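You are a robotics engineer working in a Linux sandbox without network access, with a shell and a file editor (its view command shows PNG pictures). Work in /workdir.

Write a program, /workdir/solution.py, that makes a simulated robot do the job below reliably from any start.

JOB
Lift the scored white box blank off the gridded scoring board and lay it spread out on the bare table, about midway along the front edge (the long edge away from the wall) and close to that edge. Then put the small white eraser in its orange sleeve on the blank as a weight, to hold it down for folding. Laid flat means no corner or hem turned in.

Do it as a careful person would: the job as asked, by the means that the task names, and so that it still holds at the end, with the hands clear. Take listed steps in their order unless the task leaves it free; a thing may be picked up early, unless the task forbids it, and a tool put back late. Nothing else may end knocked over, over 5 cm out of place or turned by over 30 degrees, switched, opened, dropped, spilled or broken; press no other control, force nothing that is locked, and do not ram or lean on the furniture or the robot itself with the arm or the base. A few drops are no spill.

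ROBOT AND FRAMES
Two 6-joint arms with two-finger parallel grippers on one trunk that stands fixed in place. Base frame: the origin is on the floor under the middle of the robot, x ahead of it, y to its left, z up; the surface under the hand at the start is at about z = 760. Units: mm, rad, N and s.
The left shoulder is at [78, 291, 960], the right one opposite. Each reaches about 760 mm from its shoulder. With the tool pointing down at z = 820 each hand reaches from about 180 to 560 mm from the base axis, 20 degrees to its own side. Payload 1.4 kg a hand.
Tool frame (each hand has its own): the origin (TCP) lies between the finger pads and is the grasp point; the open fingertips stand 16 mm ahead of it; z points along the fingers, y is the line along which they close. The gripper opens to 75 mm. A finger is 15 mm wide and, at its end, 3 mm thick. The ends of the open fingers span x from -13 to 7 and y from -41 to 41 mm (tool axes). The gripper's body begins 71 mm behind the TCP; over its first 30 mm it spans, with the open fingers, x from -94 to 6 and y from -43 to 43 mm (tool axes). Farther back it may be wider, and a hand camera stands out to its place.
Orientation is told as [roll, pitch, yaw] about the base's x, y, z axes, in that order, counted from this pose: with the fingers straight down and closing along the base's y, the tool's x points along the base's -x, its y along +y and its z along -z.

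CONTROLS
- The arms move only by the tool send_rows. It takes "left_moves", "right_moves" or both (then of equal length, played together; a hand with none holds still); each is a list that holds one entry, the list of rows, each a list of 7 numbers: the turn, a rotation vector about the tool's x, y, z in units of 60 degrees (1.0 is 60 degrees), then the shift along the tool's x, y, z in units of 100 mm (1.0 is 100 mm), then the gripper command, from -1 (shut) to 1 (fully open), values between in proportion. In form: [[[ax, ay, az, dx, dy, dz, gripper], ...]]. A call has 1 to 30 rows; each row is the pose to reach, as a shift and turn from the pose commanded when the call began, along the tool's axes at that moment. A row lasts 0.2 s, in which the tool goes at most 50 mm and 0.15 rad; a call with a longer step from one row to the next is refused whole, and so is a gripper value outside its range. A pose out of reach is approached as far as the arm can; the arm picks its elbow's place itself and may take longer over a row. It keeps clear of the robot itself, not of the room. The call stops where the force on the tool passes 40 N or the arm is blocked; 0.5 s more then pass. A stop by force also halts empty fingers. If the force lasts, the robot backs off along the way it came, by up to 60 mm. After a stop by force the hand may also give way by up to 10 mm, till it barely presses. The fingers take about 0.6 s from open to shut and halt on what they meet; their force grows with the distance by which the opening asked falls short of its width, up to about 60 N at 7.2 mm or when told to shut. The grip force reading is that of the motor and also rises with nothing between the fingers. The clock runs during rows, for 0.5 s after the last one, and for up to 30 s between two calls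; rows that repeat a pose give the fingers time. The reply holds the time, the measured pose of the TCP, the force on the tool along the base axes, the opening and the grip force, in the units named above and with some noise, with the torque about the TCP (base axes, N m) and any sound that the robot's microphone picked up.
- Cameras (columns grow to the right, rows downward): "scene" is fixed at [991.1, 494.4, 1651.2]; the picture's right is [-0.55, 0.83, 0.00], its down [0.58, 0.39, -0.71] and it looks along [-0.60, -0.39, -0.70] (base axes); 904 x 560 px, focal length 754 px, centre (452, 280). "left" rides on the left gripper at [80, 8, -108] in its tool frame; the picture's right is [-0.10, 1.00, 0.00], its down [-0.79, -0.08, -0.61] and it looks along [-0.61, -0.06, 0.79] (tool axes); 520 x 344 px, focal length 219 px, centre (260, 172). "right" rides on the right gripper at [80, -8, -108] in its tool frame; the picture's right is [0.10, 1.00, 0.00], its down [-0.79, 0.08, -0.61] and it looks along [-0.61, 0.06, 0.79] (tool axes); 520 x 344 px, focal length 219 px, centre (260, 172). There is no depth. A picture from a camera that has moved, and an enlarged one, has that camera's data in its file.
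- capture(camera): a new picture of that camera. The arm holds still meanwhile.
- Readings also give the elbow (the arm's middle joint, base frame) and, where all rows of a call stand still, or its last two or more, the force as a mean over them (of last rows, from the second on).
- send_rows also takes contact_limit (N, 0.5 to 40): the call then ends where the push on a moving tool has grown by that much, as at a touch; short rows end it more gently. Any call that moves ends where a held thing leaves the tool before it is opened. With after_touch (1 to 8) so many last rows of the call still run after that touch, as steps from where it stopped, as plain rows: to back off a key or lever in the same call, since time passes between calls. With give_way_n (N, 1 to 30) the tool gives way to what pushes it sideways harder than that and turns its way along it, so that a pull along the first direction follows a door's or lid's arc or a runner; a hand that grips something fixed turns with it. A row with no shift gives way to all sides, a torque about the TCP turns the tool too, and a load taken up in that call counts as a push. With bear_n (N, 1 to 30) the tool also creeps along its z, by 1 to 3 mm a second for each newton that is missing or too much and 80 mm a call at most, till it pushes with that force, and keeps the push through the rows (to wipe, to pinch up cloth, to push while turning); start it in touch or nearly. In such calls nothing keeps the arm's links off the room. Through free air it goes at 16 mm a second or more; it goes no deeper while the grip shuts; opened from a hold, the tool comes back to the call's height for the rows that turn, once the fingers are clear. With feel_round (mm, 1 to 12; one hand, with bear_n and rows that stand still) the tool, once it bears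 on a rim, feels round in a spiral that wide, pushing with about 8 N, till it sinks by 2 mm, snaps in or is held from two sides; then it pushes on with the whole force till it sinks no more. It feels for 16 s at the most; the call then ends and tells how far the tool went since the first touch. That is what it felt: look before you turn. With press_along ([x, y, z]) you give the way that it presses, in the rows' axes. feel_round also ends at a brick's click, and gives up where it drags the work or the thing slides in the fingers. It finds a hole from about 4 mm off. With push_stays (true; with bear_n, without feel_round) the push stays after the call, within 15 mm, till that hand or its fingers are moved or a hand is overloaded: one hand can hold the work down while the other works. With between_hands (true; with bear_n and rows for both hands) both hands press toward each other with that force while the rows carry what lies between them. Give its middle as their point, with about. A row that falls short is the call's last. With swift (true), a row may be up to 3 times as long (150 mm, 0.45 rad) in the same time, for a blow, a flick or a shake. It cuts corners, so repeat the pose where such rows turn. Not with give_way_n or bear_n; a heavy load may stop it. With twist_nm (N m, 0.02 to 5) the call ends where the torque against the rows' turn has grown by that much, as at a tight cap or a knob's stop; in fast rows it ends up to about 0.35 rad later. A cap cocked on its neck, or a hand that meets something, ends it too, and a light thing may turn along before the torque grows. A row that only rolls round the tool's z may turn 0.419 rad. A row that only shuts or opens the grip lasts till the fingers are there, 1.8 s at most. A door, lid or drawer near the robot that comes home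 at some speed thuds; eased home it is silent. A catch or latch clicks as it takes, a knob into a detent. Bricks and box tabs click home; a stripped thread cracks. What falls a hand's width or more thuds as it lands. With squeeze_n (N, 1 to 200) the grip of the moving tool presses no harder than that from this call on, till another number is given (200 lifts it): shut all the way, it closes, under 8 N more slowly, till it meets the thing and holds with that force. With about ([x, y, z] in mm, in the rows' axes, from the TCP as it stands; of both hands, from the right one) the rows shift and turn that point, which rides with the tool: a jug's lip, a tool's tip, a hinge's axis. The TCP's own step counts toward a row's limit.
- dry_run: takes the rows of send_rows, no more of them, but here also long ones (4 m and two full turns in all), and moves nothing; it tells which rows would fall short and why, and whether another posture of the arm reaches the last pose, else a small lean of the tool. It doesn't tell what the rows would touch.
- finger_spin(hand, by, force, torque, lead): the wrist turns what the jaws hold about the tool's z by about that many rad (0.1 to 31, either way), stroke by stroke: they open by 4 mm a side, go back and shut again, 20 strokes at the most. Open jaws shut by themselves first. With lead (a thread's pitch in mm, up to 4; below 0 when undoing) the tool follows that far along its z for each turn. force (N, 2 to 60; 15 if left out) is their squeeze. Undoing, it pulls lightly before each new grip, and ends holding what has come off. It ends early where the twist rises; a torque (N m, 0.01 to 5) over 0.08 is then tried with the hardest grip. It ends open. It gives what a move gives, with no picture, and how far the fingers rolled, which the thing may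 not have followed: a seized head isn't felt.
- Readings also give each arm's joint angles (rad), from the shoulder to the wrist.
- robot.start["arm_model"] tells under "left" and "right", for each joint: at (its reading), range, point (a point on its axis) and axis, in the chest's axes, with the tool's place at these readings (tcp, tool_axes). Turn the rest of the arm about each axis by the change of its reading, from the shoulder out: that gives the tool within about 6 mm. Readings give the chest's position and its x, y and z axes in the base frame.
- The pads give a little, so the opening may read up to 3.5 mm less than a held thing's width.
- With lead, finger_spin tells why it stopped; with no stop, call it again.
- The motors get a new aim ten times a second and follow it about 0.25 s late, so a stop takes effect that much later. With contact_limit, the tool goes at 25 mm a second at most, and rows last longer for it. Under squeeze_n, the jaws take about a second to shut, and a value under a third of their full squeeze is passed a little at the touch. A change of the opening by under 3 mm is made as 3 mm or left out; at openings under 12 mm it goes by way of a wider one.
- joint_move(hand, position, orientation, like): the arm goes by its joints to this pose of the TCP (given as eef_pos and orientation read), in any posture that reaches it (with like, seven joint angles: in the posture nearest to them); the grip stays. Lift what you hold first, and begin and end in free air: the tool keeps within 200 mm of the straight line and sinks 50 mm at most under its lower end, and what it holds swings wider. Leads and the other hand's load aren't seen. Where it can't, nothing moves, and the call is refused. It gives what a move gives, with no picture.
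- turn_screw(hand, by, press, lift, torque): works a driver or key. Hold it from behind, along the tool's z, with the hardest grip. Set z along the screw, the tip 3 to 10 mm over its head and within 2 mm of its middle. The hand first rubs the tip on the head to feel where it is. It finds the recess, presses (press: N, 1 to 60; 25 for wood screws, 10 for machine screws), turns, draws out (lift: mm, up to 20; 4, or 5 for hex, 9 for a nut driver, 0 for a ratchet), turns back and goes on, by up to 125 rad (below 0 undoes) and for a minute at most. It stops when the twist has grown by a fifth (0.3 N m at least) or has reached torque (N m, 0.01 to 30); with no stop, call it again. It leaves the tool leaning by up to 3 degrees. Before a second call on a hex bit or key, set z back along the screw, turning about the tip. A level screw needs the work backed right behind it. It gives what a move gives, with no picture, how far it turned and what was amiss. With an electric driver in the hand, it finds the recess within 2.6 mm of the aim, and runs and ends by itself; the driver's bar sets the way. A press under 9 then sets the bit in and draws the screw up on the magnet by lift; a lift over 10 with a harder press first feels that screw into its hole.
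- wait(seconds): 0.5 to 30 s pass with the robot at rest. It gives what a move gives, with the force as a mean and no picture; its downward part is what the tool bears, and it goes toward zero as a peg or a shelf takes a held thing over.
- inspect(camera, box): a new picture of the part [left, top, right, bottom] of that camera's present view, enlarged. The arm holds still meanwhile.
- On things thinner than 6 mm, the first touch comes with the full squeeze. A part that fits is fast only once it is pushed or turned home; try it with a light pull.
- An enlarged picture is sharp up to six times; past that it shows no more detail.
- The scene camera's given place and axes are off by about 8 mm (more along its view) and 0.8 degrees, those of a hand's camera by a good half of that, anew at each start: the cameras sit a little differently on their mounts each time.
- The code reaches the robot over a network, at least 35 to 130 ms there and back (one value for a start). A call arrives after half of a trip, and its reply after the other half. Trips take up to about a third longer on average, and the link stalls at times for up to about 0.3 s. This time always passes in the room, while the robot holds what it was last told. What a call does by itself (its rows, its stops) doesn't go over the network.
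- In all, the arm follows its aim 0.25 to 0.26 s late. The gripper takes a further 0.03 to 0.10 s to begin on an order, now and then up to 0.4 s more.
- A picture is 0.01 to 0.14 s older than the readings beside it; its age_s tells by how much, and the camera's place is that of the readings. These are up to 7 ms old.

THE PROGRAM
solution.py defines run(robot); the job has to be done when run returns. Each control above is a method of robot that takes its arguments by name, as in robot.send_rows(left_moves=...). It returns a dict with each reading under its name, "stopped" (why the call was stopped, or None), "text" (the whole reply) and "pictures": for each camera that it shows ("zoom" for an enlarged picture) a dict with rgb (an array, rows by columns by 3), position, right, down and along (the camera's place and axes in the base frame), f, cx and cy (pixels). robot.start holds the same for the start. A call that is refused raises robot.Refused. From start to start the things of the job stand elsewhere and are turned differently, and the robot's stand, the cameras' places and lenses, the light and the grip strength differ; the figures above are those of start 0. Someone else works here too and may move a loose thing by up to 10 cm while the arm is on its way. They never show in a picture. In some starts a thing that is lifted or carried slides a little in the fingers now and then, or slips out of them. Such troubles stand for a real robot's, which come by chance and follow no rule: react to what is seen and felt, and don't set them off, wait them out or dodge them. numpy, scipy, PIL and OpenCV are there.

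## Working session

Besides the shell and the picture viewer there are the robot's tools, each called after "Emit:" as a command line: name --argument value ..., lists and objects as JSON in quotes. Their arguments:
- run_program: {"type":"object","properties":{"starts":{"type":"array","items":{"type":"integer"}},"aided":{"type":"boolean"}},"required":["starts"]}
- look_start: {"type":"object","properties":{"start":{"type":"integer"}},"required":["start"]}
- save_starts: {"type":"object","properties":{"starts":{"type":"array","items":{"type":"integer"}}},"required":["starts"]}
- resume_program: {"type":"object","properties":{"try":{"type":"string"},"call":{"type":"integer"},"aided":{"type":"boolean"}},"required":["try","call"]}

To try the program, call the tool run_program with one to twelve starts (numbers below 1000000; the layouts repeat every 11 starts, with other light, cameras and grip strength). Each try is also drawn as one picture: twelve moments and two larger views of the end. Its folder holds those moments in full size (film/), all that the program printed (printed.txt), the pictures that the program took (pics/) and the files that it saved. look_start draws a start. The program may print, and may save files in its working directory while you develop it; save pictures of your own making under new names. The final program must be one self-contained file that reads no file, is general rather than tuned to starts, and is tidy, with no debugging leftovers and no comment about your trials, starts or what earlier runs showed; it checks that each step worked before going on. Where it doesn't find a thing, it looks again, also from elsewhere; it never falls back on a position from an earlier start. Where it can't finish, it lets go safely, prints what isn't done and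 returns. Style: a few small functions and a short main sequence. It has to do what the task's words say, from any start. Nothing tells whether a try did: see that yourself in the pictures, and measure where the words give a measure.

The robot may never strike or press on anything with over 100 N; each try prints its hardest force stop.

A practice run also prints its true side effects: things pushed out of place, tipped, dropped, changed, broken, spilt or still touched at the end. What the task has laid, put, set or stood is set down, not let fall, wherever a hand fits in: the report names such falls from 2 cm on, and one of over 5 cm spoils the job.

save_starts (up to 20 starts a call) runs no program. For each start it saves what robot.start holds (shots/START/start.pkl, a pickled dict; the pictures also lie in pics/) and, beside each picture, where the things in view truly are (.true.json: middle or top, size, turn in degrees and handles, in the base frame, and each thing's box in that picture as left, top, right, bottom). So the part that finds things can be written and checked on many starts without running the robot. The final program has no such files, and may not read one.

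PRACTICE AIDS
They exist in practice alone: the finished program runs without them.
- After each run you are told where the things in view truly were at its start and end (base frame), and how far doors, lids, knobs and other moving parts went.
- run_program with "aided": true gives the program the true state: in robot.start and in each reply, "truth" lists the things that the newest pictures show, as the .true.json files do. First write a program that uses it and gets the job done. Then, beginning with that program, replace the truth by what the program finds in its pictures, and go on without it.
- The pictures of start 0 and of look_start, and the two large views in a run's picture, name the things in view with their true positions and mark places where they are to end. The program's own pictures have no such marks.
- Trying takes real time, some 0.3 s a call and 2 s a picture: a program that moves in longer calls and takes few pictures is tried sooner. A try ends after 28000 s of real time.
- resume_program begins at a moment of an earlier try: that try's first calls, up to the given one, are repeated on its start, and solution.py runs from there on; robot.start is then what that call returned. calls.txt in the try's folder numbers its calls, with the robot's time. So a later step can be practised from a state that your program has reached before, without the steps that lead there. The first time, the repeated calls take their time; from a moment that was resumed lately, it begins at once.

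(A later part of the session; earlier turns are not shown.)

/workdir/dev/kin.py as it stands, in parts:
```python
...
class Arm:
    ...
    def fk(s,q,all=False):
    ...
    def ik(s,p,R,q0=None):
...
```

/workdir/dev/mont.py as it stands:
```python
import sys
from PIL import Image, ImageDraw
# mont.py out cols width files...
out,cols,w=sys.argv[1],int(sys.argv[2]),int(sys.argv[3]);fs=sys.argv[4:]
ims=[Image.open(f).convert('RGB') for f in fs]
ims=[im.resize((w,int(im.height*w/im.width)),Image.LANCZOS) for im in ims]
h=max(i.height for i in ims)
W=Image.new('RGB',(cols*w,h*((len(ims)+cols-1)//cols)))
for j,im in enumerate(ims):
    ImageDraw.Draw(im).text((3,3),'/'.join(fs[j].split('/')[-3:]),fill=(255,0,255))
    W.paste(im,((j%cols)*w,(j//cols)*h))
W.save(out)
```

```bash
cd /workdir/dev; cat > an1.py <<'E'
from kin import *
import sys
np.set_printoptions(precision=1,suppress=True,linewidth=190)
s=pickle.load(open('../shots/0/start.pkl','rb'))
A=Arm(s,'right')
D=pickle.load(open(sys.argv[1],'rb'))
i6=[0,1,3,4,5,6]
for d in D:
    qc,e=A.ik(d['cp'],d['cR'],d['q']);qm,e=A.ik(d['p'],d['R'],d['q'])
    print(d['t'],d['cp'],d['p']-d['cp'],'F',d['F'],'lag mrad',(1000*(qc-qm))[i6].round().astype(int),'q',(1000*qm[i6]).round().astype(int), round(np.linalg.norm(A.fk(d['q'])[0]-d['p']),1),d['stop'] or '')
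E
python3 an1.py ../runs/004_start0/data.pkl
```

```text
2.6 [500. -80. 950.] [0.7 1.4 4.7] F [1.5 0.9 2.4] lag mrad [-5  9  6 -7 -8  3] q [ 236  319 2042 -203 1106 1268] 0.6 
4.2 [ 600. -100.  880.] [-0.5  1.2  3.8] F [-8.3 -1.4  2.3] lag mrad [ -4  13 -12  11 -10  -5] q [ 146  765 1642 -222 1034 1217] 0.5 
5.8 [ 600. -100.  880.] [-0.4  0.3  3.3] F [-4.8  0.   1.7] lag mrad [ -2  12 -11   9  -8  -5] q [ 144  766 1641 -220 1032 1217] 0.4 
6.5 [ 600. -100.  875.] [-1.   0.5  2.7] F [-6.3 -0.8  2.3] lag mrad [-3 12 -8 -3 -8 -5] q [ 145  777 1641 -223 1033 1217] 0.2 
7.3 [ 600. -100.  870.] [-0.9  0.1  2.4] F [-2.7  0.5  1.3] lag mrad [-2 11 -8 -4 -9 -5] q [ 144  788 1644 -236 1033 1217] 0.7 
8.1 [ 600. -100.  865.] [-0.2  0.1  3.7] F [-6.5 -1.   2.9] lag mrad [-2 12 -3 -9 -9 -5] q [ 144  799 1642 -245 1033 1217] 0.7 
8.8 [ 600. -100.  860.] [-0.2  0.2  2.5] F [-3.4 -0.3  1.7] lag mrad [ -2   9  -2 -10  -9  -5] q [ 144  813 1643 -257 1033 1217] 1.0 
9.6 [ 600. -100.  855.] [0.4 0.2 3. ] F [-3.1  0.6  1.5] lag mrad [-2  9  0 -9 -9 -5] q [ 144  825 1643 -273 1033 1217] 0.7 
10.4 [ 600. -100.  850.] [ 1.2 -0.1  5.4] F [-0.6 -0.3  2.4] lag mrad [ -1  12   3 -12  -7  -4] q [ 143  834 1642 -283 1032 1215] 0.4 
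11.2 [ 600. -100.  855.] [1.  0.3 0.9] F [ 2.   1.4 -0.7] lag mrad [-2  2  0  1 -8 -4] q [ 144  832 1642 -282 1032 1216] 0.6 
11.9 [ 600. -100.  860.] [-0.2 -0.3 -5.8] F [-4.4  0.5  0.2] lag mrad [ -1 -10   0   2  -7  -4] q [ 143  833 1641 -270 1031 1216] 0.3 
12.8 [ 600. -100.  865.] [ -1.3  -0.5 -11.3] F [ 1.3  1.6 -2.2] lag mrad [ -1 -20  -2   3  -7  -3] q [ 143  831 1640 -257 1032 1215] 0.2 
13.6 [ 600. -100.  870.] [ -1.5  -0.1 -10.4] F [-0.6  1.7 -2.9] lag mrad [ -2 -17  -4   4  -8  -4] q [ 144  817 1640 -244 1033 1215] 0.9 
14.4 [ 600. -100.  875.] [ -2.   -0.5 -10.6] F [ 3.2  1.6 -3.8] lag mrad [ -1 -15  -6   2  -8  -3] q [ 143  804 1639 -228 1032 1215] 0.2 
15.2 [ 600. -100.  880.] [ -2.6   0.3 -11.5] F [ 4.4 -0.2 -3.2] lag mrad [ -3 -16 -10   7  -9  -4] q [ 145  793 1640 -219 1034 1216] 0.2 
15.9 [ 600. -100.  885.] [ -2.7  -0.6 -11.5] F [-1.1  1.1 -2.8] lag mrad [ -1 -15 -12   7  -8  -3] q [ 143  781 1638 -204 1032 1215] 0.1 
16.7 [ 600. -100.  890.] [ -2.5   0.  -12.1] F [-3.4 -1.3 -0.9] lag mrad [ -2 -17 -10   6  -8  -4] q [ 144  773 1632 -189 1032 1216] 0.7 
17.5 [ 600. -100.  895.] [ -2.6  -0.6 -12.6] F [-0.9  0.  -2.7] lag mrad [ -1 -17 -12   8  -7  -4] q [ 143  763 1629 -176 1032 1215] 0.6 
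18.2 [ 600. -100.  900.] [ -2.1  -1.  -11.7] F [-1.5  0.9 -2.5] lag mrad [  0 -16 -12   9  -6  -5] q [ 142  752 1624 -161 1031 1217] 0.9 
19.0 [ 600. -100.  895.] [-2.  -0.6 -6.7] F [ 0.2  0.6 -1.3] lag mrad [-1 -6 -7 -6 -8 -4] q [ 143  752 1624 -162 1033 1216] 0.4 
19.9 [ 600. -100.  890.] [-0.2  0.  -0.1] F [0.6 0.4 0.7] lag mrad [ -2   3   1 -12  -9  -4] q [ 144  753 1620 -170 1033 1216] 0.1 
20.6 [ 600. -100.  885.] [ 1.9 -0.3  6.3] F [0.8 0.6 2.3] lag mrad [ 0 11  4 -5 -6 -4] q [ 142  756 1622 -192 1030 1216] 0.5 
21.4 [ 600. -100.  880.] [2.  0.5 7.3] F [0.3 0.5 2.3] lag mrad [-2 13  4 -5 -8 -4] q [ 144  765 1626 -206 1032 1216] 0.5 
22.2 [ 600. -100.  875.] [1.2 0.5 6.7] F [-1.1  0.4  2.2] lag mrad [-2 14 -1 -3 -8 -6] q [ 144  774 1634 -223 1033 1218] 0.5 
23.0 [ 600. -100.  870.] [1.8 0.1 6.7] F [-0.8 -0.8  3. ] lag mrad [-1 13  2 -4 -7 -5] q [ 143  787 1634 -236 1032 1217] 0.5 
23.7 [ 600. -100.  865.] [2.1 0.5 7.4] F [-2.4 -0.9  3.3] lag mrad [ -2  13   7 -11  -7  -4] q [ 144  798 1632 -243 1031 1216] 0.9 
24.5 [ 600. -100.  860.] [2.  0.5 6.8] F [0.2 1.  1.8] lag mrad [-2 13  3 -5 -8 -6] q [ 144  810 1638 -263 1032 1218] 0.8 
25.3 [ 600. -100.  855.] [2.4 0.1 7.8] F [-2.5  0.6  2.4] lag mrad [-1 14  5 -9 -7 -5] q [ 143  820 1638 -273 1032 1217] 1.0 
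26.0 [ 600. -100.  850.] [ 2.7 -0.1  7.8] F [3.1 1.7 1.8] lag mrad [-1 14  6 -9 -7 -5] q [ 142  833 1638 -285 1031 1217] 0.8 
26.8 [605. -95. 850.] [-0.2 -1.8  2.5] F [-5.6 -1.   1. ] lag mrad [ 3  9 -8  1 -2  1] q [ 148  854 1618 -283 1034 1217] 0.4 
27.6 [610. -90. 850.] [-0.2 -1.   6.5] F [-6.3 -0.6  2. ] lag mrad [  2  16 -11   8   3   3] q [ 157  865 1587 -276 1036 1221] 0.3 
28.6 [615. -85. 850.] [-1.2 -0.4  5.3] F [-5.9 -1.5  2.1] lag mrad [  1  15 -12   6   4   2] q [ 167  884 1553 -259 1041 1227] 0.9 
29.4 [620. -80. 850.] [ 0.1 -2.1  4.6] F [-7.1 -2.2  1.7] lag mrad [ 5 11 -8  8  7  5] q [ 171  907 1512 -245 1045 1230] 0.2 
30.1 [625. -75. 850.] [-1.2 -1.9  6. ] F [-5.5 -1.4  1.9] lag mrad [  4  18 -16   9   6   4] q [ 180  919 1483 -231 1052 1236] 0.5 
30.9 [630. -70. 850.] [-0.5 -1.9  5. ] F [-7.7 -1.2  1. ] lag mrad [  4  14 -13  10   6   5] q [ 188  943 1440 -214 1059 1241] 0.3 
31.6 [635. -65. 850.] [-0.8 -1.2  6.3] F [-6.5 -1.3  1.3] lag mrad [  3  17 -15  10   6   3] q [ 197  960 1401 -197 1066 1247] 0.2 
32.4 [640. -60. 850.] [-0.5 -2.   6.3] F [-9.4 -2.5  2.3] lag mrad [  4  17 -13   7   6   5] q [ 203  982 1358 -175 1071 1250] 1.1 
33.2 [635. -65. 850.] [-0.2  0.3 -1.5] F [ 4.8  0.  -0.9] lag mrad [-1 -3  2 -2 -1 -1] q [ 200  980 1384 -184 1072 1252] 0.9 
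34.0 [630. -70. 850.] [ -2.5   1.5 -11.1] F [ 7.   2.3 -3.3] lag mrad [ -4 -19   4  -9  -5  -4] q [ 196  976 1423 -196 1070 1249] 0.8 
34.7 [625. -75. 850.] [-1.3  1.6 -8.6] F [ 6.   2.2 -2.2] lag mrad [ -5 -14   2  -4 -11  -7] q [ 189  951 1464 -217 1070 1247] 1.0 
35.5 [620. -80. 850.] [-1.6  1.3 -9.2] F [ 4.7  1.4 -1.9] lag mrad [ -5 -15   5 -11 -10  -6] q [ 181  933 1499 -227 1063 1240] 0.3 
36.3 [615. -85. 850.] [-1.2  1.2 -9.4] F [ 0.6  0.9 -2.3] lag mrad [ -4 -17   4  -7 -10  -7] q [ 172  916 1536 -246 1056 1236] 1.0 
37.0 [610. -90. 850.] [-0.9  0.5 -7.8] F [ 7.2  2.  -3.7] lag mrad [ -3 -14   4  -8  -9  -5] q [ 162  895 1572 -260 1047 1228] 0.2 
37.8 [605. -95. 850.] [-0.8  1.3 -7.6] F [ 6.3  1.1 -1.6] lag mrad [ -4 -15   8 -14  -9  -5] q [ 155  878 1602 -268 1040 1223] 0.5 
38.6 [ 600. -100.  850.] [-1.3  0.5 -8.5] F [ 5.9  1.  -2.9] lag mrad [ -3 -15   4  -9  -9  -5] q [ 145  861 1641 -286 1033 1217] 0.5 
39.4 [ 595. -105.  850.] [ 0.   1.4 -8. ] F [ 4.8  1.8 -2.7] lag mrad [ -4 -18  10  -9 -10  -8] q [ 137  847 1667 -298 1027 1214] 0.8 
40.1 [ 590. -110.  850.] [-0.6  1.5 -8.4] F [ 5.3  0.9 -2.3] lag mrad [ -5 -17   9 -11 -10  -5] q [ 128  831 1700 -308 1019 1204] 0.4 
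40.9 [ 585. -105.  850.] [ 0.2 -1.1 -7.7] F [ 4.9  0.1 -2.4] lag mrad [  2 -18  11 -10  -1   2] q [ 134  819 1724 -328 1020 1206] 0.3 
41.7 [ 580. -100.  850.] [-0.8 -1.2 -8.1] F [ 4.8 -0.4 -3.2] lag mrad [  3 -19   8  -7   6   3] q [ 145  808 1752 -348 1023 1213] 0.3 
42.5 [575. -95. 850.] [-0.2 -1.3 -7.4] F [ 4.3 -0.2 -1. ] lag mrad [  3 -18   9  -8   4   2] q [ 157  796 1775 -365 1035 1222] 0.5 
43.2 [570. -90. 850.] [-0.9 -1.4 -7.3] F [ 4.7  0.8 -1.8] lag mrad [  4 -17   7  -8   7   3] q [ 170  783 1801 -382 1043 1230] 0.7 
44.0 [565. -85. 850.] [-1.2 -2.1 -7.8] F [ 5.3  0.3 -2.4] lag mrad [  5 -17   6  -9   8   5] q [ 182  772 1825 -397 1053 1237] 0.6 
44.8 [560. -80. 850.] [-1.  -0.3 -6.8] F [ 4.4  0.4 -3. ] lag mrad [  1 -16   6  -7   4   2] q [ 199  761 1847 -415 1068 1248] 0.3 
45.5 [565. -85. 850.] [-3.1  2.1 -5.3] F [-3.6  1.2 -0.6] lag mrad [-6 -6 -7  3 -4 -4] q [ 193  762 1838 -408 1065 1246] 0.8 
46.3 [570. -90. 850.] [-0.5  1.3  0.4] F [-3.5  0.2  0.5] lag mrad [ -5   4  -9  11 -10  -8] q [ 178  762 1817 -401 1061 1241] 0.5 
47.1 [575. -95. 850.] [-0.3  1.1  3.2] F [-2.9  1.3 -0.1] lag mrad [ -4  11 -12  13 -10  -6] q [ 165  767 1796 -386 1049 1230] 0.6 
47.8 [ 580. -100.  850.] [-1.1  1.7  2.9] F [-6.4  0.2  1.8] lag mrad [ -6  12 -14  13 -11  -7] q [ 154  777 1774 -368 1040 1223] 0.4 
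48.6 [ 585. -105.  850.] [0.1 1.2 3. ] F [-5.4 -0.2  1.7] lag mrad [-4  9 -8  9 -9 -6] q [ 140  792 1743 -346 1029 1214] 0.1 
49.4 [ 590. -110.  850.] [-1.1  1.4  3.2] F [-5.2 -0.7  1.9] lag mrad [ -5  13 -15  13 -10  -7] q [ 128  800 1724 -332 1019 1206] 0.5 
50.1 [ 595. -115.  850.] [-0.7  0.8  4.3] F [-6.5 -0.3  1.8] lag mrad [ -3  15 -12   4  -9  -5] q [ 115  810 1694 -305 1009 1196] 0.4 
50.9 [ 600. -120.  850.] [-1.   0.1  4.2] F [-4.9 -0.8  1.4] lag mrad [ -2  16 -14   6  -8  -4] q [ 102  823 1669 -287  999 1187] 0.9 
52.2 [ 660. -130.  840.] [ 1.  -0.3  4.9] F [-11.2  -0.8   1.7] lag mrad [-1 12 -6  3 -8 -3] q [  71 1048 1257  -90  974 1163] 0.6 
52.9 [ 660. -130.  835.] [-0.1 -0.6  2.8] F [-9.7 -0.1  3. ] lag mrad [ 0 10 -6 -5 -7 -3] q [  70 1061 1257  -93  973 1164] 0.6 
53.8 [ 660. -130.  830.] [ 0.4 -0.3  3.1] F [-1.5  0.9  1. ] lag mrad [ -1   9   0 -12  -7  -3] q [  71 1073 1251  -98  974 1164] 0.9 
54.6 [ 660. -130.  825.] [ 0.4 -0.3  3.5] F [-5.2  0.1  2.5] lag mrad [ -1   9   2 -17  -8  -2] q [  71 1084 1249 -103  974 1163] 0.5 
55.4 [ 660. -130.  820.] [ 0.6 -0.1  4.1] F [-6.4 -0.5  2.9] lag mrad [ -1  11  -1 -10  -7  -4] q [  71 1094 1251 -121  974 1164] 0.7 
56.2 [ 660. -130.  815.] [ 0.7 -0.1  4.1] F [-4.6 -0.3  1.5] lag mrad [ -1  11   1 -14  -8  -3] q [  71 1106 1248 -127  975 1163] 0.8 
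57.0 [ 660. -130.  810.] [ 0.2 -0.1  4.1] F [-3.3 -0.4  2.4] lag mrad [ -1  13  -3 -12  -8  -3] q [  71 1115 1251 -140  975 1163] 0.9 
57.7 [ 660. -130.  805.] [ 0.4 -0.1  4.8] F [-10.3   0.3   3.4] lag mrad [-1 14 -7 -5 -8 -3] q [  71 1126 1252 -157  974 1164] 0.7 
58.6 [ 660. -130.  800.] [ 0.1 -0.2  3.9] F [-0.2  0.2  1.5] lag mrad [ -1  12  -4 -12  -7  -4] q [  71 1140 1246 -160  974 1164] 0.6 
59.3 [ 660. -130.  795.] [-0.2 -0.2  4. ] F [-6.   0.4  2. ] lag mrad [ -1  14  -7 -10  -7  -4] q [  71 1151 1246 -171  974 1164] 0.8 
60.1 [ 660. -130.  790.] [-0.8 -0.4  3.1] F [-5.7  0.2  2.1] lag mrad [ -1  15 -11  -9  -8  -2] q [  71 1163 1247 -181  975 1163] 1.0 
60.9 [ 660. -130.  785.] [ 0.3 -0.6  4.2] F [-4.2 -0.4  3. ] lag mrad [  0  13  -4 -13  -6  -3] q [  70 1178 1236 -186  973 1164] 0.6 
61.7 [ 660. -130.  780.] [-0.2 -0.5  3.9] F [-4.1 -0.4  2.3] lag mrad [ 0 14 -8 -9 -7 -3] q [  70 1189 1236 -198  973 1164] 0.7 
62.5 [ 660. -130.  775.] [-0.7 -0.7  3.7] F [-7.2  0.   3.3] lag mrad [  0  15 -10 -12  -6  -3] q [  70 1202 1233 -204  973 1164] 0.8 
63.3 [ 660. -130.  770.] [ 1.  -0.3  7.5] F [-5.4 -0.4  3. ] lag mrad [  0  20  -7 -10  -6  -3] q [  70 1211 1225 -214  972 1164] 0.3 
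64.1 [ 660. -130.  765.] [ 2.3  0.9 11.8] F [-7.6 -0.5  4.6] lag mrad [-1 23 -4 -6  2 -3] q [  71 1221 1215 -226  965 1164] 0.8 
64.8 [ 660. -130.  760.] [ 3.1  1.3 16.1] F [-12.3  -0.3   5.8] lag mrad [ 0 29 -9  8 10 -4] q [  70 1229 1214 -247  957 1165] 0.4 
65.7 [ 660. -130.  755.] [ 5.   2.5 21.3] F [-4.5  0.2  5.6] lag mrad [-1 34 -4  9 13 -2] q [  71 1238 1203 -256  953 1163] 1.3 
66.5 [ 660. -130.  750.] [ 7.   2.4 25.5] F [-4.4 -0.8  5.7] lag mrad [ 1 35  3 14 23 -6] q [  69 1252 1189 -268  943 1166] 0.4 
67.2 [ 660. -130.  745.] [ 8.2  4.2 30.2] F [-8.1 -0.6  8.1] lag mrad [ 0 39  7 16 31 -6] q [  70 1262 1176 -276  936 1167] 0.6 
68.3 [ 660. -130.  740.] [ 9.7  5.  34.5] F [-6.2 -0.9  7.6] lag mrad [-1 44  2 33 33 -9] q [  71 1271 1173 -300  934 1169] 0.6 
69.1 [ 660. -130.  735.] [11.9  5.7 39.3] F [-5.1 -0.2  7.8] lag mrad [ -1  46   9  37  39 -11] q [  70 1284 1157 -310  927 1172] 0.9 
69.8 [ 660. -130.  730.] [13.4  6.3 43.9] F [-4.4 -1.   6.8] lag mrad [  0  51  10  45  46 -15] q [  70 1295 1147 -324  921 1175] 0.7 
70.7 [ 660. -130.  735.] [13.5  6.3 39.4] F [4.1 0.1 3.2] lag mrad [  0  36  19  49  46 -15] q [  70 1294 1147 -322  921 1175] 0.5 
71.5 [ 660. -130.  740.] [13.4  6.7 34.9] F [4.3 0.2 1.8] lag mrad [ -1  23  27  55  46 -16] q [  71 1293 1148 -322  921 1177] 0.8 
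72.2 [ 660. -130.  745.] [12.6  5.9 30.2] F [7.6 0.8 0.3] lag mrad [ -1  16  24  61  40 -16] q [  70 1285 1159 -322  927 1176] 0.4 
73.0 [ 660. -130.  750.] [11.8  5.4 25.8] F [ 6.6  0.  -1.1] lag mrad [ -1   9  24  64  36 -16] q [  70 1277 1168 -318  931 1176] 0.7 
73.8 [ 660. -130.  755.] [10.4  4.1 21.2] F [ 3.5  0.3 -0.5] lag mrad [ -1   8  13  66  25 -18] q [  70 1264 1185 -313  942 1179] 0.6 
74.6 [ 660. -130.  760.] [ 8.8  5.5 16.7] F [10.3  1.3 -3.8] lag mrad [ -4   1  18  53  22 -17] q [  73 1257 1187 -293  945 1178] 0.5 
75.4 [ 660. -130.  765.] [ 7.7  3.9 12. ] F [ 7.6  1.9 -1.1] lag mrad [ -2  -4  17  46  15 -16] q [  72 1248 1195 -278  951 1177] 0.3 
76.2 [ 660. -130.  770.] [5.8 3.1 7.3] F [ 7.4  1.4 -1.3] lag mrad [ -1  -9  18  34  14 -15] q [  71 1239 1200 -258  953 1176] 0.4 
77.0 [ 660. -130.  775.] [2.5 2.6 2.7] F [ 5.9  0.4 -2.4] lag mrad [ -1  -9   8  29  14 -14] q [  71 1226 1215 -245  953 1174] 0.8 
77.7 [ 660. -130.  780.] [ 0.6  2.2 -1.9] F [ 6.3  0.1 -3. ] lag mrad [ -1 -14   6  23  12 -11] q [  71 1218 1222 -231  955 1171] 0.9 
78.5 [ 660. -130.  785.] [-1.9  2.4 -6.2] F [ 9.8  0.  -5.1] lag mrad [ -2 -17   3  11   9  -8] q [  72 1207 1229 -210  958 1168] 0.3 
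79.3 [ 660. -130.  790.] [-1.6  2.1 -7.4] F [ 5.5  0.1 -3.5] lag mrad [ -2 -20   6  10   7  -9] q [  72 1198 1230 -200  959 1170] 0.3 
80.0 [ 660. -130.  795.] [-1.3  2.2 -8.1] F [ 4.9  0.  -3.6] lag mrad [ -2 -22   9   8   7  -9] q [  72 1187 1230 -189  960 1169] 0.3 
80.8 [ 660. -130.  800.] [-1.3  2.1 -6.2] F [ 5.1  0.6 -1.8] lag mrad [ -2 -16   7   4   5  -7] q [  72 1169 1236 -176  961 1167] 0.2 
```

```bash
cd /workdir/dev; cat > lib1.py <<'E'
import numpy as np, pickle, json, cv2
from scipy.spatial.transform import Rotation as Rot
np.set_printoptions(precision=2,suppress=True,linewidth=160)
DOWN=np.diag([-1.,1,-1]);UP=np.array([0,0,1.])
def tool(az,dip,roll=0):
    a,d=np.radians([az,dip])
    z=np.array([np.cos(a)*np.cos(d),np.sin(a)*np.cos(d),-np.sin(d)])
    y=np.array([-np.sin(a),np.cos(a),0])
    return np.c_[np.cross(y,z),y,z]@Rot.from_euler('z',roll,degrees=True).as_matrix()
class Hand:
    def __init__(s,robot,name):
        s.robot=robot;s.name=name;s.read(robot.start);s.cp=s.p.copy();s.cR=s.R.copy();s.gap=75 if s.w>70 else s.w
    def read(s,r):
        s.last=r
        s.p=np.array(r[s.name+'_eef_pos']);s.R=Rot.from_euler('xyz',r[s.name+'_orientation']).as_matrix()@DOWN
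        s.F=np.array(r[s.name+'_ft_force']);s.w=r[s.name+'_grip_width']
        return r
    def log(s,tag=''):
        r=s.last
        print(tag,s.name,'t',r['time'],'p',s.p,'lag',s.p-s.cp,'z',s.R[:,2],'F',s.F,'w',s.w,r[s.name+'_grasp_force'],'stop',r['stopped'])
    def to(s,p=None,R=None,gap=None,step=30,hold=0,**kw):
        p=s.cp if p is None else np.array(p,float);R=s.cR if R is None else R
        if gap is not None: s.gap=gap
        d=s.cR.T@(p-s.cp);w=Rot.from_matrix(s.cR.T@R).as_rotvec()
        n=int(min(30-hold,max(1,np.ceil(np.linalg.norm(d)/step),np.ceil(np.linalg.norm(w)/0.12))))
        rows=[[*(w*k/n/(np.pi/3)),*(d*k/n/100),s.gap/37.5-1] for k in list(range(1,n+1))+[n]*hold]
        rows=[[float(v) for v in r] for r in rows]
        r=s.read(s.robot.send_rows(**{s.name+'_moves':[rows]},**kw))
        s.cp,s.cR=p,R
        if r['stopped']: s.cp,s.cR=s.p.copy(),s.R.copy();s.log('STOPPED')
        return r
    def by(s,d,**kw): return s.to(s.cp+np.array(d),**kw)
    def settle(s,p,R=None,n=3,**kw):
        s.to(p+np.clip(s.cp-s.p,-8,8),R,**kw)
        for k in range(n):
            if np.linalg.norm(s.p-p)<1.5: break
            s.by(p-s.p)
    def press(s,lag=18,most=60):
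        z0=s.p[2]
        while s.p[2]-s.cp[2]<lag and z0-s.p[2]<most:
            s.by([0,0,-7],step=4)
def truth(r,name):
    t=r.get('truth')
    for th in t or []:
        if th['name']==name: return th
def show(robot,tag=''):
    r=robot.capture(camera='scene')
    b=truth(r,'white box blank');bo=truth(r,'scoring board')
    print('   TRUTH',tag,b and (b['own_corners'],b['top_z'],b['lies_open']),bo and (bo['centre'],bo['yaw']))
    return np.array(b['own_corners'])
def frame(c):
    u=(c[2]-c[1]);v=(c[0]-c[1]);u[2]=v[2]=0
    return u/np.linalg.norm(u),v/np.linalg.norm(v)
E
cat > e4.py <<'E'
def run(robot):
    H=Hand(robot,'right')
    c=np.array(truth(robot.start,'white box blank')['own_corners']);u,v=frame(c)
    P=c[1]+35*u+75*v
    T=tool(45,32,90)
    H.to([c[1][0]-130,-80,950],T,gap=0);H.log()
    H.settle(P-16*T[:,2]+[0,0,25],T);H.log()
    H.press();H.log('press');zt=H.p[2]
    show(robot)
    robot.capture(camera='right')
    H.by([0,-58,0],step=6);H.log('drag')
    show(robot)
    robot.capture(camera='right')
    H.by([0,0,60]);H.log()
    c=show(robot);u,v=frame(c)
    robot.capture(camera='right')
    G=c[1]+30*u+24*v
    fw=np.array([np.cos(np.radians(45)),np.sin(np.radians(45)),0])
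    gap=26
    # TCP with the lower fingertip 10 mm under the blank's level
    tcp=G-16*T[:,2]+gap/2*T[:,1];tcp[2]=zt-10+gap/2*T[2,1]
    H.to(tcp-55*fw+[0,0,45],gap=gap);H.log()
    H.settle(tcp-50*fw);H.log('low')
    robot.capture(camera='right');show(robot)
    H.by(25*fw,step=8);H.log()
    robot.capture(camera='right')
    H.settle(tcp,step=8);H.log('in')
    robot.capture(camera='right');show(robot)
    robot.inspect(camera='scene',box=[150,330,450,560])
    H.by([0,0,12],gap=0,step=3,hold=3);H.log('shut')
    robot.capture(camera='right');show(robot)
    robot.inspect(camera='scene',box=[150,330,450,560])
    H.by([0,0,50],step=10);H.log('lift')
    robot.capture(camera='right');show(robot)
    H.by([0,0,60],R=tool(45,5,90),step=10);H.log('lift')
    robot.capture(camera='right');show(robot)
E
cat lib1.py e4.py > ../solution.py
```

```text
(no output)
```

Emit:
run_program --starts '[0]' --aided true

```text
start 0: the program ran to its end; ended at 28 s after 39 calls; force stops 0; side effects: box blank is still touched; picture: runs/005_start0/film.png
truly, at the start (base frame, mm): white box blank middle [720.0, 32.0, 779.0], its own corners [[600.0, 64.0, 779.0], [630.0, -52.0, 779.0], [839.0, 0.0, 779.0], [810.0, 117.0, 779.0]], 100% lying open; table front strip top [355.0, 0.0, 760.0], turned -90.0 degrees; eraser middle [507.0, 287.0, 766.0], turned 5.0 degrees; swing-out ruler middle [569.0, -162.0, 773.0], turned to 0.0 degrees (shut 88.0, open 0.0); grid sheet middle [648.0, 1.0, 760.0], its own corners [[508.0, 217.0, 760.0], [508.0, -215.0, 760.0], [788.0, -215.0, 760.0], [788.0, 217.0, 760.0]], 100% lying open; folded paper slip middle [667.0, -301.0, 769.0], its own corners [[624.0, -282.0, 762.0], [659.0, -348.0, 762.0], [661.0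, -347.0, 763.0], [626.0, -281.0, 763.0]], 52% lying open; pulpboard coaster middle [535.0, -440.0, 761.0], turned -88.0 degrees
truly, at the end (base frame, mm): white box blank middle [721.0, 4.0, 856.0], its own corners [[618.0, 43.0, 913.0], [648.0, -74.0, 907.0], [822.0, -36.0, 798.0], [784.0, 77.0, 779.0]], 82% lying open; table front strip top [355.0, 0.0, 760.0], turned -90.0 degrees; eraser middle [507.0, 287.0, 766.0], turned 5.0 degrees; grid sheet middle [648.0, 1.0, 760.0], its own corners [[508.0, 217.0, 760.0], [508.0, -215.0, 760.0], [788.0, -215.0, 760.0], [788.0, 217.0, 760.0]], 100% lying open; swing-out ruler middle [569.0, -162.0, 773.0], turned to 0.0 degrees (shut 88.0, open 0.0); scoring board middle [716.0, 33.0, 774.0], turned -90.0 degrees; clear guide rail middle [717.0, 148.0, 813.0], turned to 91.0 degrees (shut 0.0, open 92.0); folded paper slip middle [667.0, -301.0, 769.0], its own corners [[624.0, -282.0, 762.0], [659.0, -348.0, 762.0], [661.0, -347.0, 763.0], [626.0, -281.0, 763.0]], 52% lying open; gift box middle [890.0, -100.0, 780.0], turned -86.0 degrees; folded scrap paper middle [663.0, -312.0, 763.0], its own corners [[604.0, -289.0, 760.0], [656.0, -375.0, 760.0], [656.0, -374.0, 761.0], [605.0, -289.0, 761.0]], 51% lying open; paper offcut middle [655.0, -321.0, 760.0], its own corners [[591.0, -316.0, 760.0], [629.0, -380.0, 760.0], [719.0, -326.0, 760.0], [681.0, -262.0, 760.0]], 100% lying open; gift box middle [885.0, -205.0, 780.0], turned -95.0 degrees; cream card panel middle [865.0, -330.0, 760.0], its own corners [[827.0, -265.0, 760.0], [818.0, -390.0, 760.0], [903.0, -395.0, 760.0], [912.0, -271.0, 760.0]], 100% lying open; gift box lid middle [1025.0, -90.0, 769.0], turned -87.0 degrees; rubber stamp middle [622.0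, -455.0, 773.0], turned -81.0 degrees; pulpboard coaster middle [535.0, -440.0, 761.0], turned -88.0 degrees
truly, parts that move: swing-out ruler turns from 88 (shut) to 0 (open) degrees: 0 at the start, 0 to 0 on the way, 0 at the end; clear guide rail turns from 0 (shut) to 92 (open) degrees: 91 at the start, 91 to 91 on the way, 91 at the end; punch lever turns from 0 (shut) to 8 (open) degrees: -0 at the start, -0 to -0 on the way, -0 at the end; scoring slider slides from 0 (shut) to 305 (open) mm: 0 at the start, 0 to 0 on the way, 0 at the end
14 -1.37  2.09] z [ 0.6   0.6  -0.53] F [-2.1 -0.6  0.4] w 0.0 44.8 stop None
press right t 12.1 p [641.8  22.7 794.1] lag [ 6.74  1.53 20.39] z [ 0.62  0.61 -0.5 ] F [-6.5 -2.4  4.4] w 0.0 44.9 stop None
   TRUTH  ([[610.0, 69.0, 779.0], [636.0, -49.0, 779.0], [847.0, -1.0, 779.0], [820.0, 117.0, 779.0]], 780.0, 1.0) ([716.0, 33.0, 774.0], -90.0)
drag right t 14.9 p [642.5 -25.8 793.3] lag [ 7.44 11.03 19.59] z [ 0.62  0.63 -0.47] F [ 5.3  2.8 -1.1] w 0.0 44.9 stop None
   TRUTH  ([[608.0, 24.0, 779.0], [637.0, -93.0, 778.0], [846.0, -41.0, 779.0], [817.0, 76.0, 779.0]], 780.0, 1.0) ([716.0, 33.0, 774.0], -90.0)
 right t 16.0 p [633.3 -34.5 825.2] lag [-1.76  2.33 -8.51] z [ 0.59  0.61 -0.54] F [ 9.   2.2 -4.7] w 0.0 44.8 stop None
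   TRUTH  ([[602.0, 19.0, 779.0], [635.0, -97.0, 778.0], [842.0, -39.0, 779.0], [810.0, 77.0, 779.0]], 780.0, 1.0) ([716.0, 33.0, 774.0], -90.0)
 right t 17.3 p [ 613.  -108.9  832. ] lag [-0.71  0.54 -8.12] z [ 0.6   0.59 -0.54] F [ 7.7  1.1 -3.2] w 25.9 0.1 stop None
low right t 19.1 p [ 617.8 -106.   795.3] lag [-1.69 -1.76  3.55] z [ 0.6   0.6  -0.53] F [-2.5 -0.6  1.7] w 25.9 0.1 stop None
   TRUTH  ([[602.0, 19.0, 779.0], [635.0, -97.0, 778.0], [842.0, -39.0, 779.0], [810.0, 77.0, 779.0]], 780.0, 1.0) ([716.0, 33.0, 774.0], -90.0)
 right t 20.6 p [637.  -88.8 798.1] lag [-0.17 -2.24  6.35] z [ 0.6   0.6  -0.52] F [-10.1  -0.7   2.6] w 25.9 0.2 stop None
in right t 22.1 p [653.  -70.5 794.3] lag [ 0.24 -2.2   5.53] z [ 0.61  0.6  -0.52] F [-10.5  -2.5   4.4] w 25.9 0.1 stop None
   TRUTH  ([[613.0, 31.0, 779.0], [645.0, -85.0, 785.0], [853.0, -28.0, 779.0], [822.0, 88.0, 779.0]], 785.0, 1.0) ([716.0, 33.0, 774.0], -90.0)
shut right t 24.3 p [653.1 -70.  795.5] lag [ 0.34 -1.7  -5.27] z [ 0.6   0.6  -0.53] F [ 1.6  0.2 -1.4] w 1.6 60.2 stop None
   TRUTH  ([[616.0, 34.0, 779.0], [649.0, -80.0, 796.0], [854.0, -32.0, 779.0], [826.0, 85.0, 779.0]], 796.0, 1.0) ([716.0, 33.0, 774.0], -90.0)
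lift right t 26.1 p [651.5 -70.2 839.6] lag [ -1.26  -1.9  -11.17] z [ 0.59  0.6  -0.54] F [ 1.1  0.8 -2.6] w 1.6 59.7 stop None
   TRUTH  ([[609.0, 30.0, 806.0], [647.0, -80.0, 840.0], [847.0, -31.0, 782.0], [815.0, 85.0, 779.0]], 840.0, 1.0) ([716.0, 33.0, 774.0], -90.0)
lift right t 28.2 p [652.7 -66.5 912.1] lag [-0.06  1.8   1.33] z [ 0.71  0.7  -0.1 ] F [ 7.1  1.2 -2.1] w 1.6 60.4 stop None
   TRUTH  ([[618.0, 43.0, 913.0], [648.0, -74.0, 907.0], [822.0, -36.0, 798.0], [784.0, 77.0, 779.0]], 927.0, 0.82) ([716.0, 33.0, 774.0], -90.0)
```

```bash
cd /workdir/runs/005_start0; head -3 printed.txt; cd pics; python3 /workdir/dev/mont.py /tmp/m0.png 3 640 $(ls *right.png *zoom.png | grep -v 000_) $(ls *scene.png | tail -1)
```

```text
 right t 2.8 p [500.8 -79.2 953.9] lag [0.8 0.8 3.9] z [ 0.61  0.6  -0.53] F [-3.6  0.2  1.5] w 0.0 44.9 stop None
 right t 7.3 p [635.2  19.8 810.8] lag [ 0.14 -1.37  2.09] z [ 0.6   0.6  -0.53] F [-2.1 -0.6  0.4] w 0.0 44.8 stop None
press right t 12.1 p [641.8  22.7 794.1] lag [ 6.74  1.53 20.39] z [ 0.62  0.61 -0.5 ] F [-6.5 -2.4  4.4] w 0.0 44.9 stop None
```

View /tmp/m0.png

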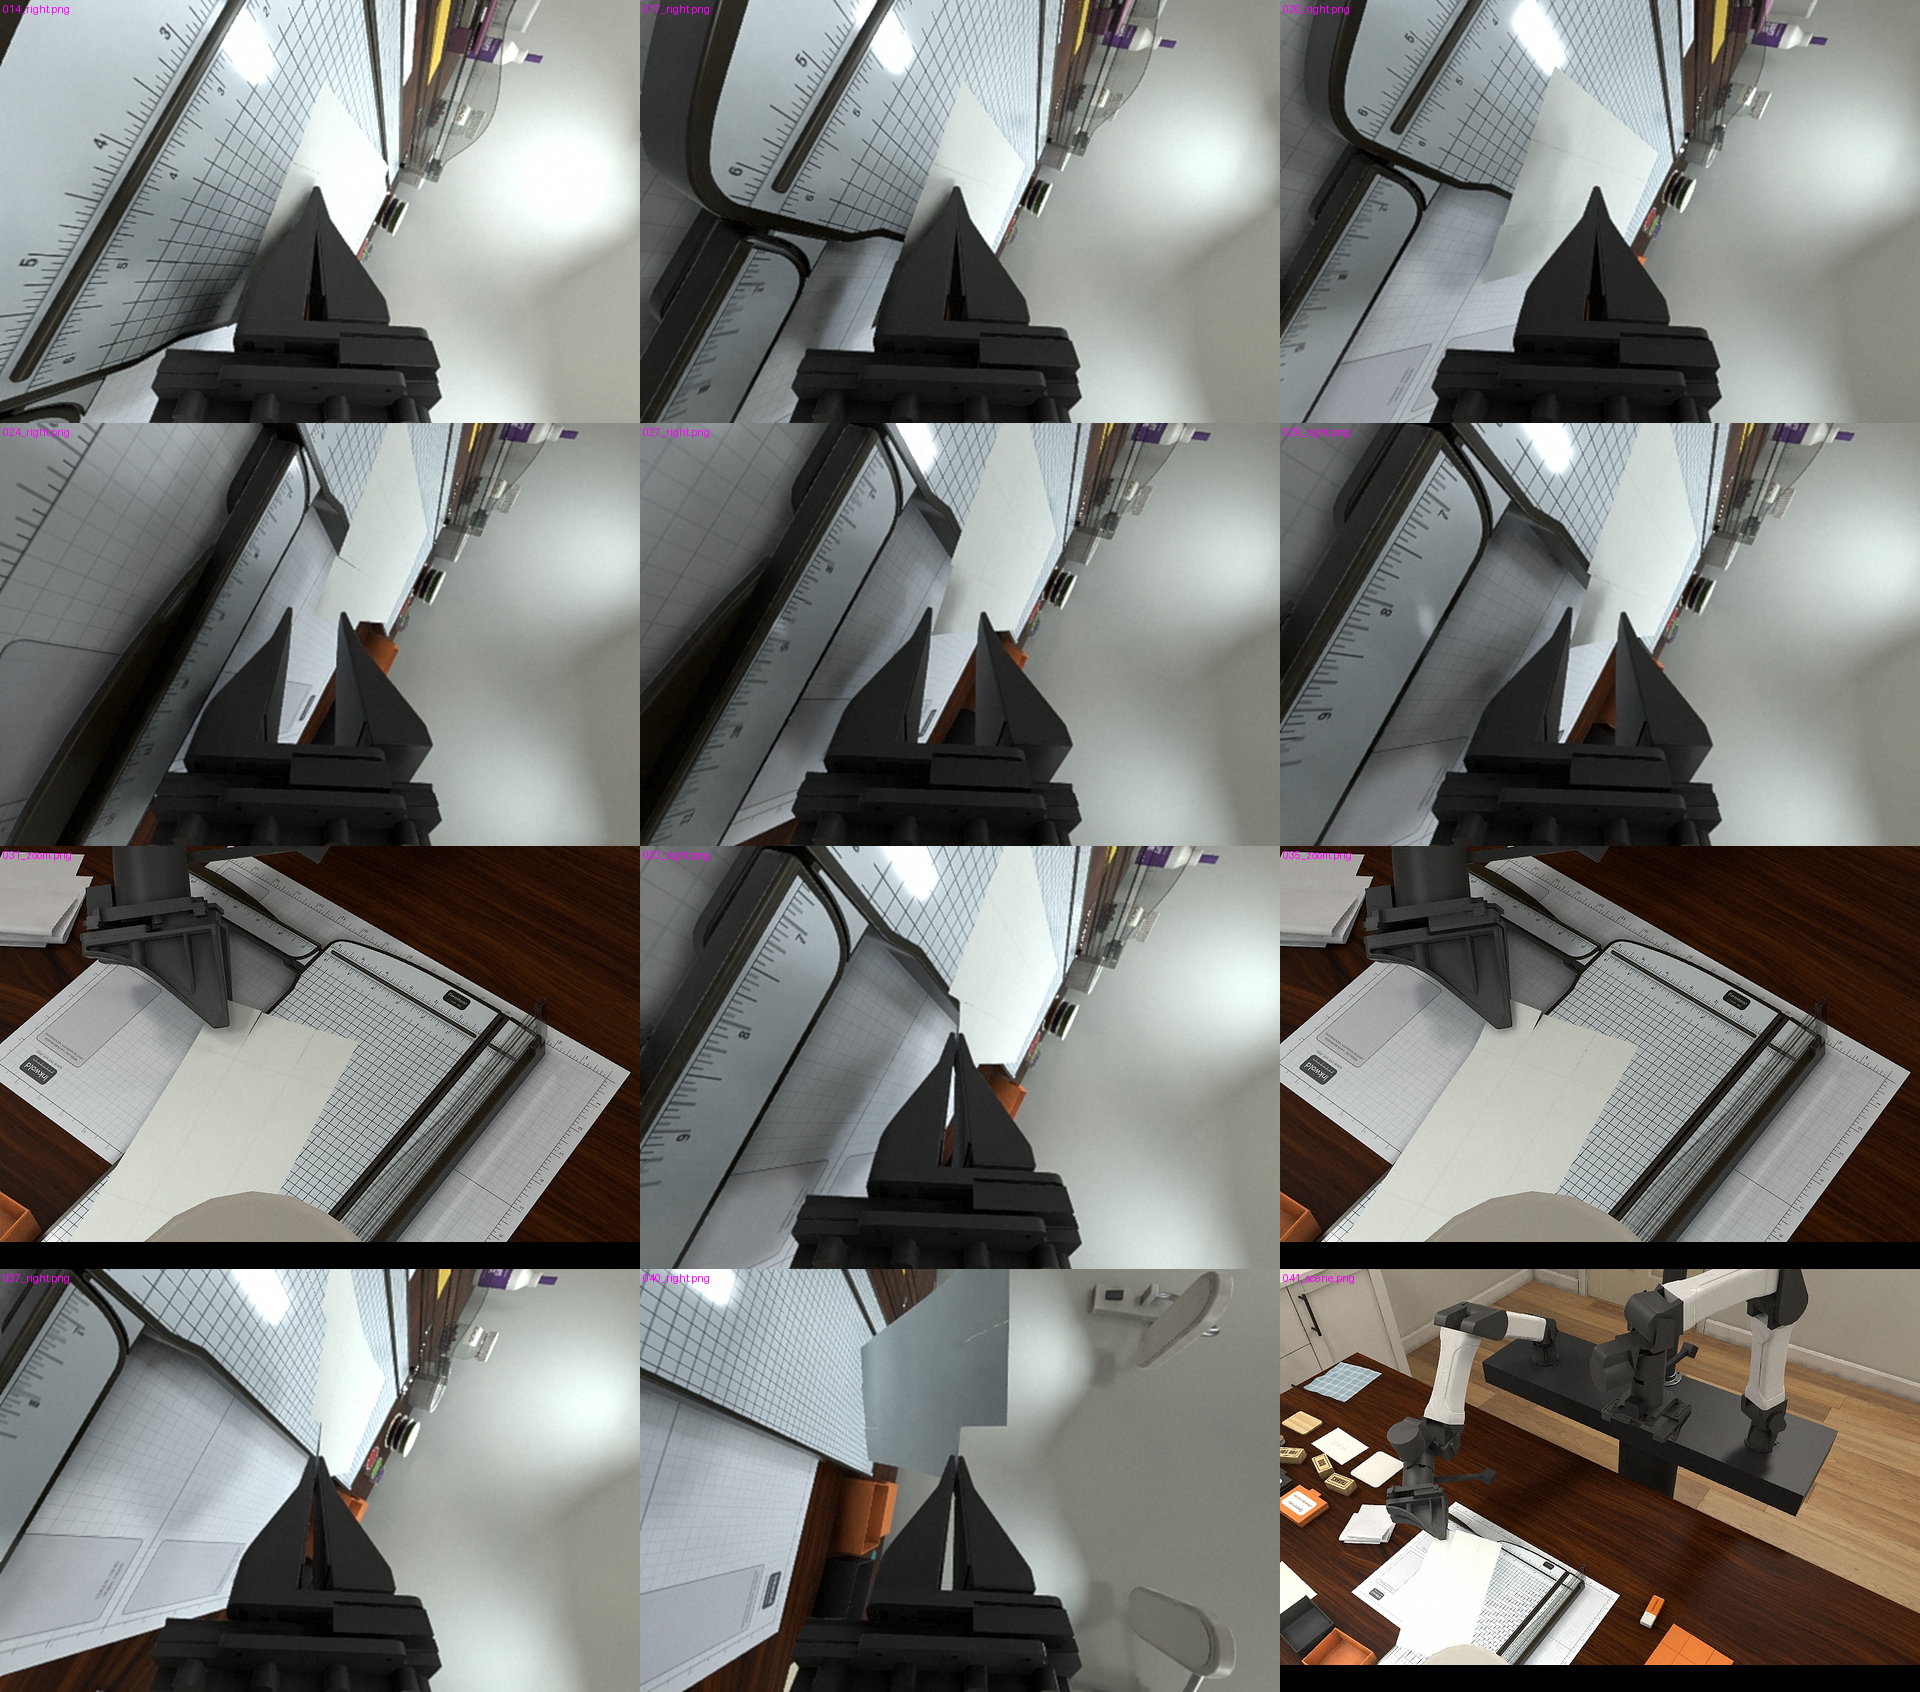

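```bash
cd /workdir/dev; python3 -c "
from kin import *
np.set_printoptions(precision=2,suppress=True,linewidth=150)
s=pickle.load(open('../shots/0/start.pkl','rb'))
R=Arm(s,'right');L=Arm(s,'left')
for A,p,T in [(R,(520,-40,1000),(25,70,0)),(R,(520,-100,940),(55,30,90)),(L,(430,290,960),(0,90,0)),(L,(480,290,1000),(0,70,0)),(L,(300,500,1060),(80,70,0)),(R,(300,-500,1060),(-80,70,0)),(L,(330,60,960),(0,100,0)),(L,(330,60,960),(-60,90,0)),(L,(330,60,960),(-80,90,0))]:
    q,e=A.ik(np.array(p),tool(*T));print(p,T,round(e,1),q)
def hit(pic,px,z):
    d=pic['along']+pic['right']*(px[0]-pic['cx'])/pic['f']+pic['down']*(px[1]-pic['cy'])/pic['f']
    return pic['position']+d*(z-pic['position'][2])/d[2]
print(hit(s['pictures']['scene'],(109,119),760))
s=pickle.load(open('../shots/4/start.pkl','rb'))
print(hit(s['pictures']['scene'],(524,69),760),hit(s['pictures']['scene'],(800,550),760))
"
cat > e5.py <<'E'
def run(robot):
    R=Hand(robot,'right');L=Hand(robot,'left');D={}
    def snap(tag,cam,box=None):
        r=robot.inspect(camera=cam,box=box) if box else robot.capture(camera=cam)
        D[tag]=dict(pic=r['pictures']['zoom' if box else cam],truth=r['truth'],R=(R.p,R.R),L=(L.p,L.R))
    c=np.array(truth(robot.start,'white box blank')['own_corners']);u,v=frame(c)
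    e=np.array(truth(robot.start,'eraser')['centre'])
    L.to([300,500,1060],tool(80,70),step=45);snap('endL','left')
    R.to([300,-500,1060],tool(-80,70),step=45);snap('endR','right')
    L.to([480,290,1000],tool(0,70),step=45);snap('erA','left')
    L.to([min(e[0],540),e[1],880],tool(0,85),step=45);snap('erB','left')
    L.to([300,400,1000],tool(0,90),step=45)
    R.to([520,-40,1000],tool(25,70),step=45);snap('A','right');snap('Az','right',[130,0,390,172])
    R.to([520,-100,940],tool(55,30,90),step=45);snap('B','right');snap('Bz','right',[0,0,330,218])
    T=tool(45,30,90)
    R.to(c[1]+[-30,-40,90],T);snap('C','right')
    pickle.dump(D,open('data.pkl','wb'))
E
cat lib1.py e5.py > ../solution.py
```

```text
(520, -40, 1000) (25, 70, 0) 19.2 [0.52 1.02 0.   0.24 1.46 1.6  0.07]
(520, -100, 940) (55, 30, 90) 0.0 [ 0.14  0.48  0.    1.85 -0.05  0.88  1.08]
(430, 290, 960) (0, 90, 0) 0.0 [0.02 0.57 0.   1.17 1.4  1.57 0.02]
(480, 290, 1000) (0, 70, 0) 0.0 [0.02 0.43 0.   1.22 1.15 1.58 0.02]
(300, 500, 1060) (80, 70, 0) 0.0 [-0.66  0.08  0.    1.41  1.39  1.8   0.7 ]
(300, -500, 1060) (-80, 70, 0) 0.0 [-0.66  0.08  0.    1.41  1.39  1.8   0.7 ]
(330, 60, 960) (0, 100, 0) 0.7 [0.61 0.63 0.   1.11 1.54 1.47 0.6 ]
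(330, 60, 960) (-60, 90, 0) 0.0 [ 0.76  0.52  0.    1.25  1.38  1.57 -0.29]
(330, 60, 960) (-80, 90, 0) 0.0 [ 0.8   0.49  0.    1.29  1.36  1.57 -0.6 ]
[ 224.83 -896.99  760.  ]
[ 139.07 1013.15  760.  ] [1041.43 -292.71  760.  ]
```

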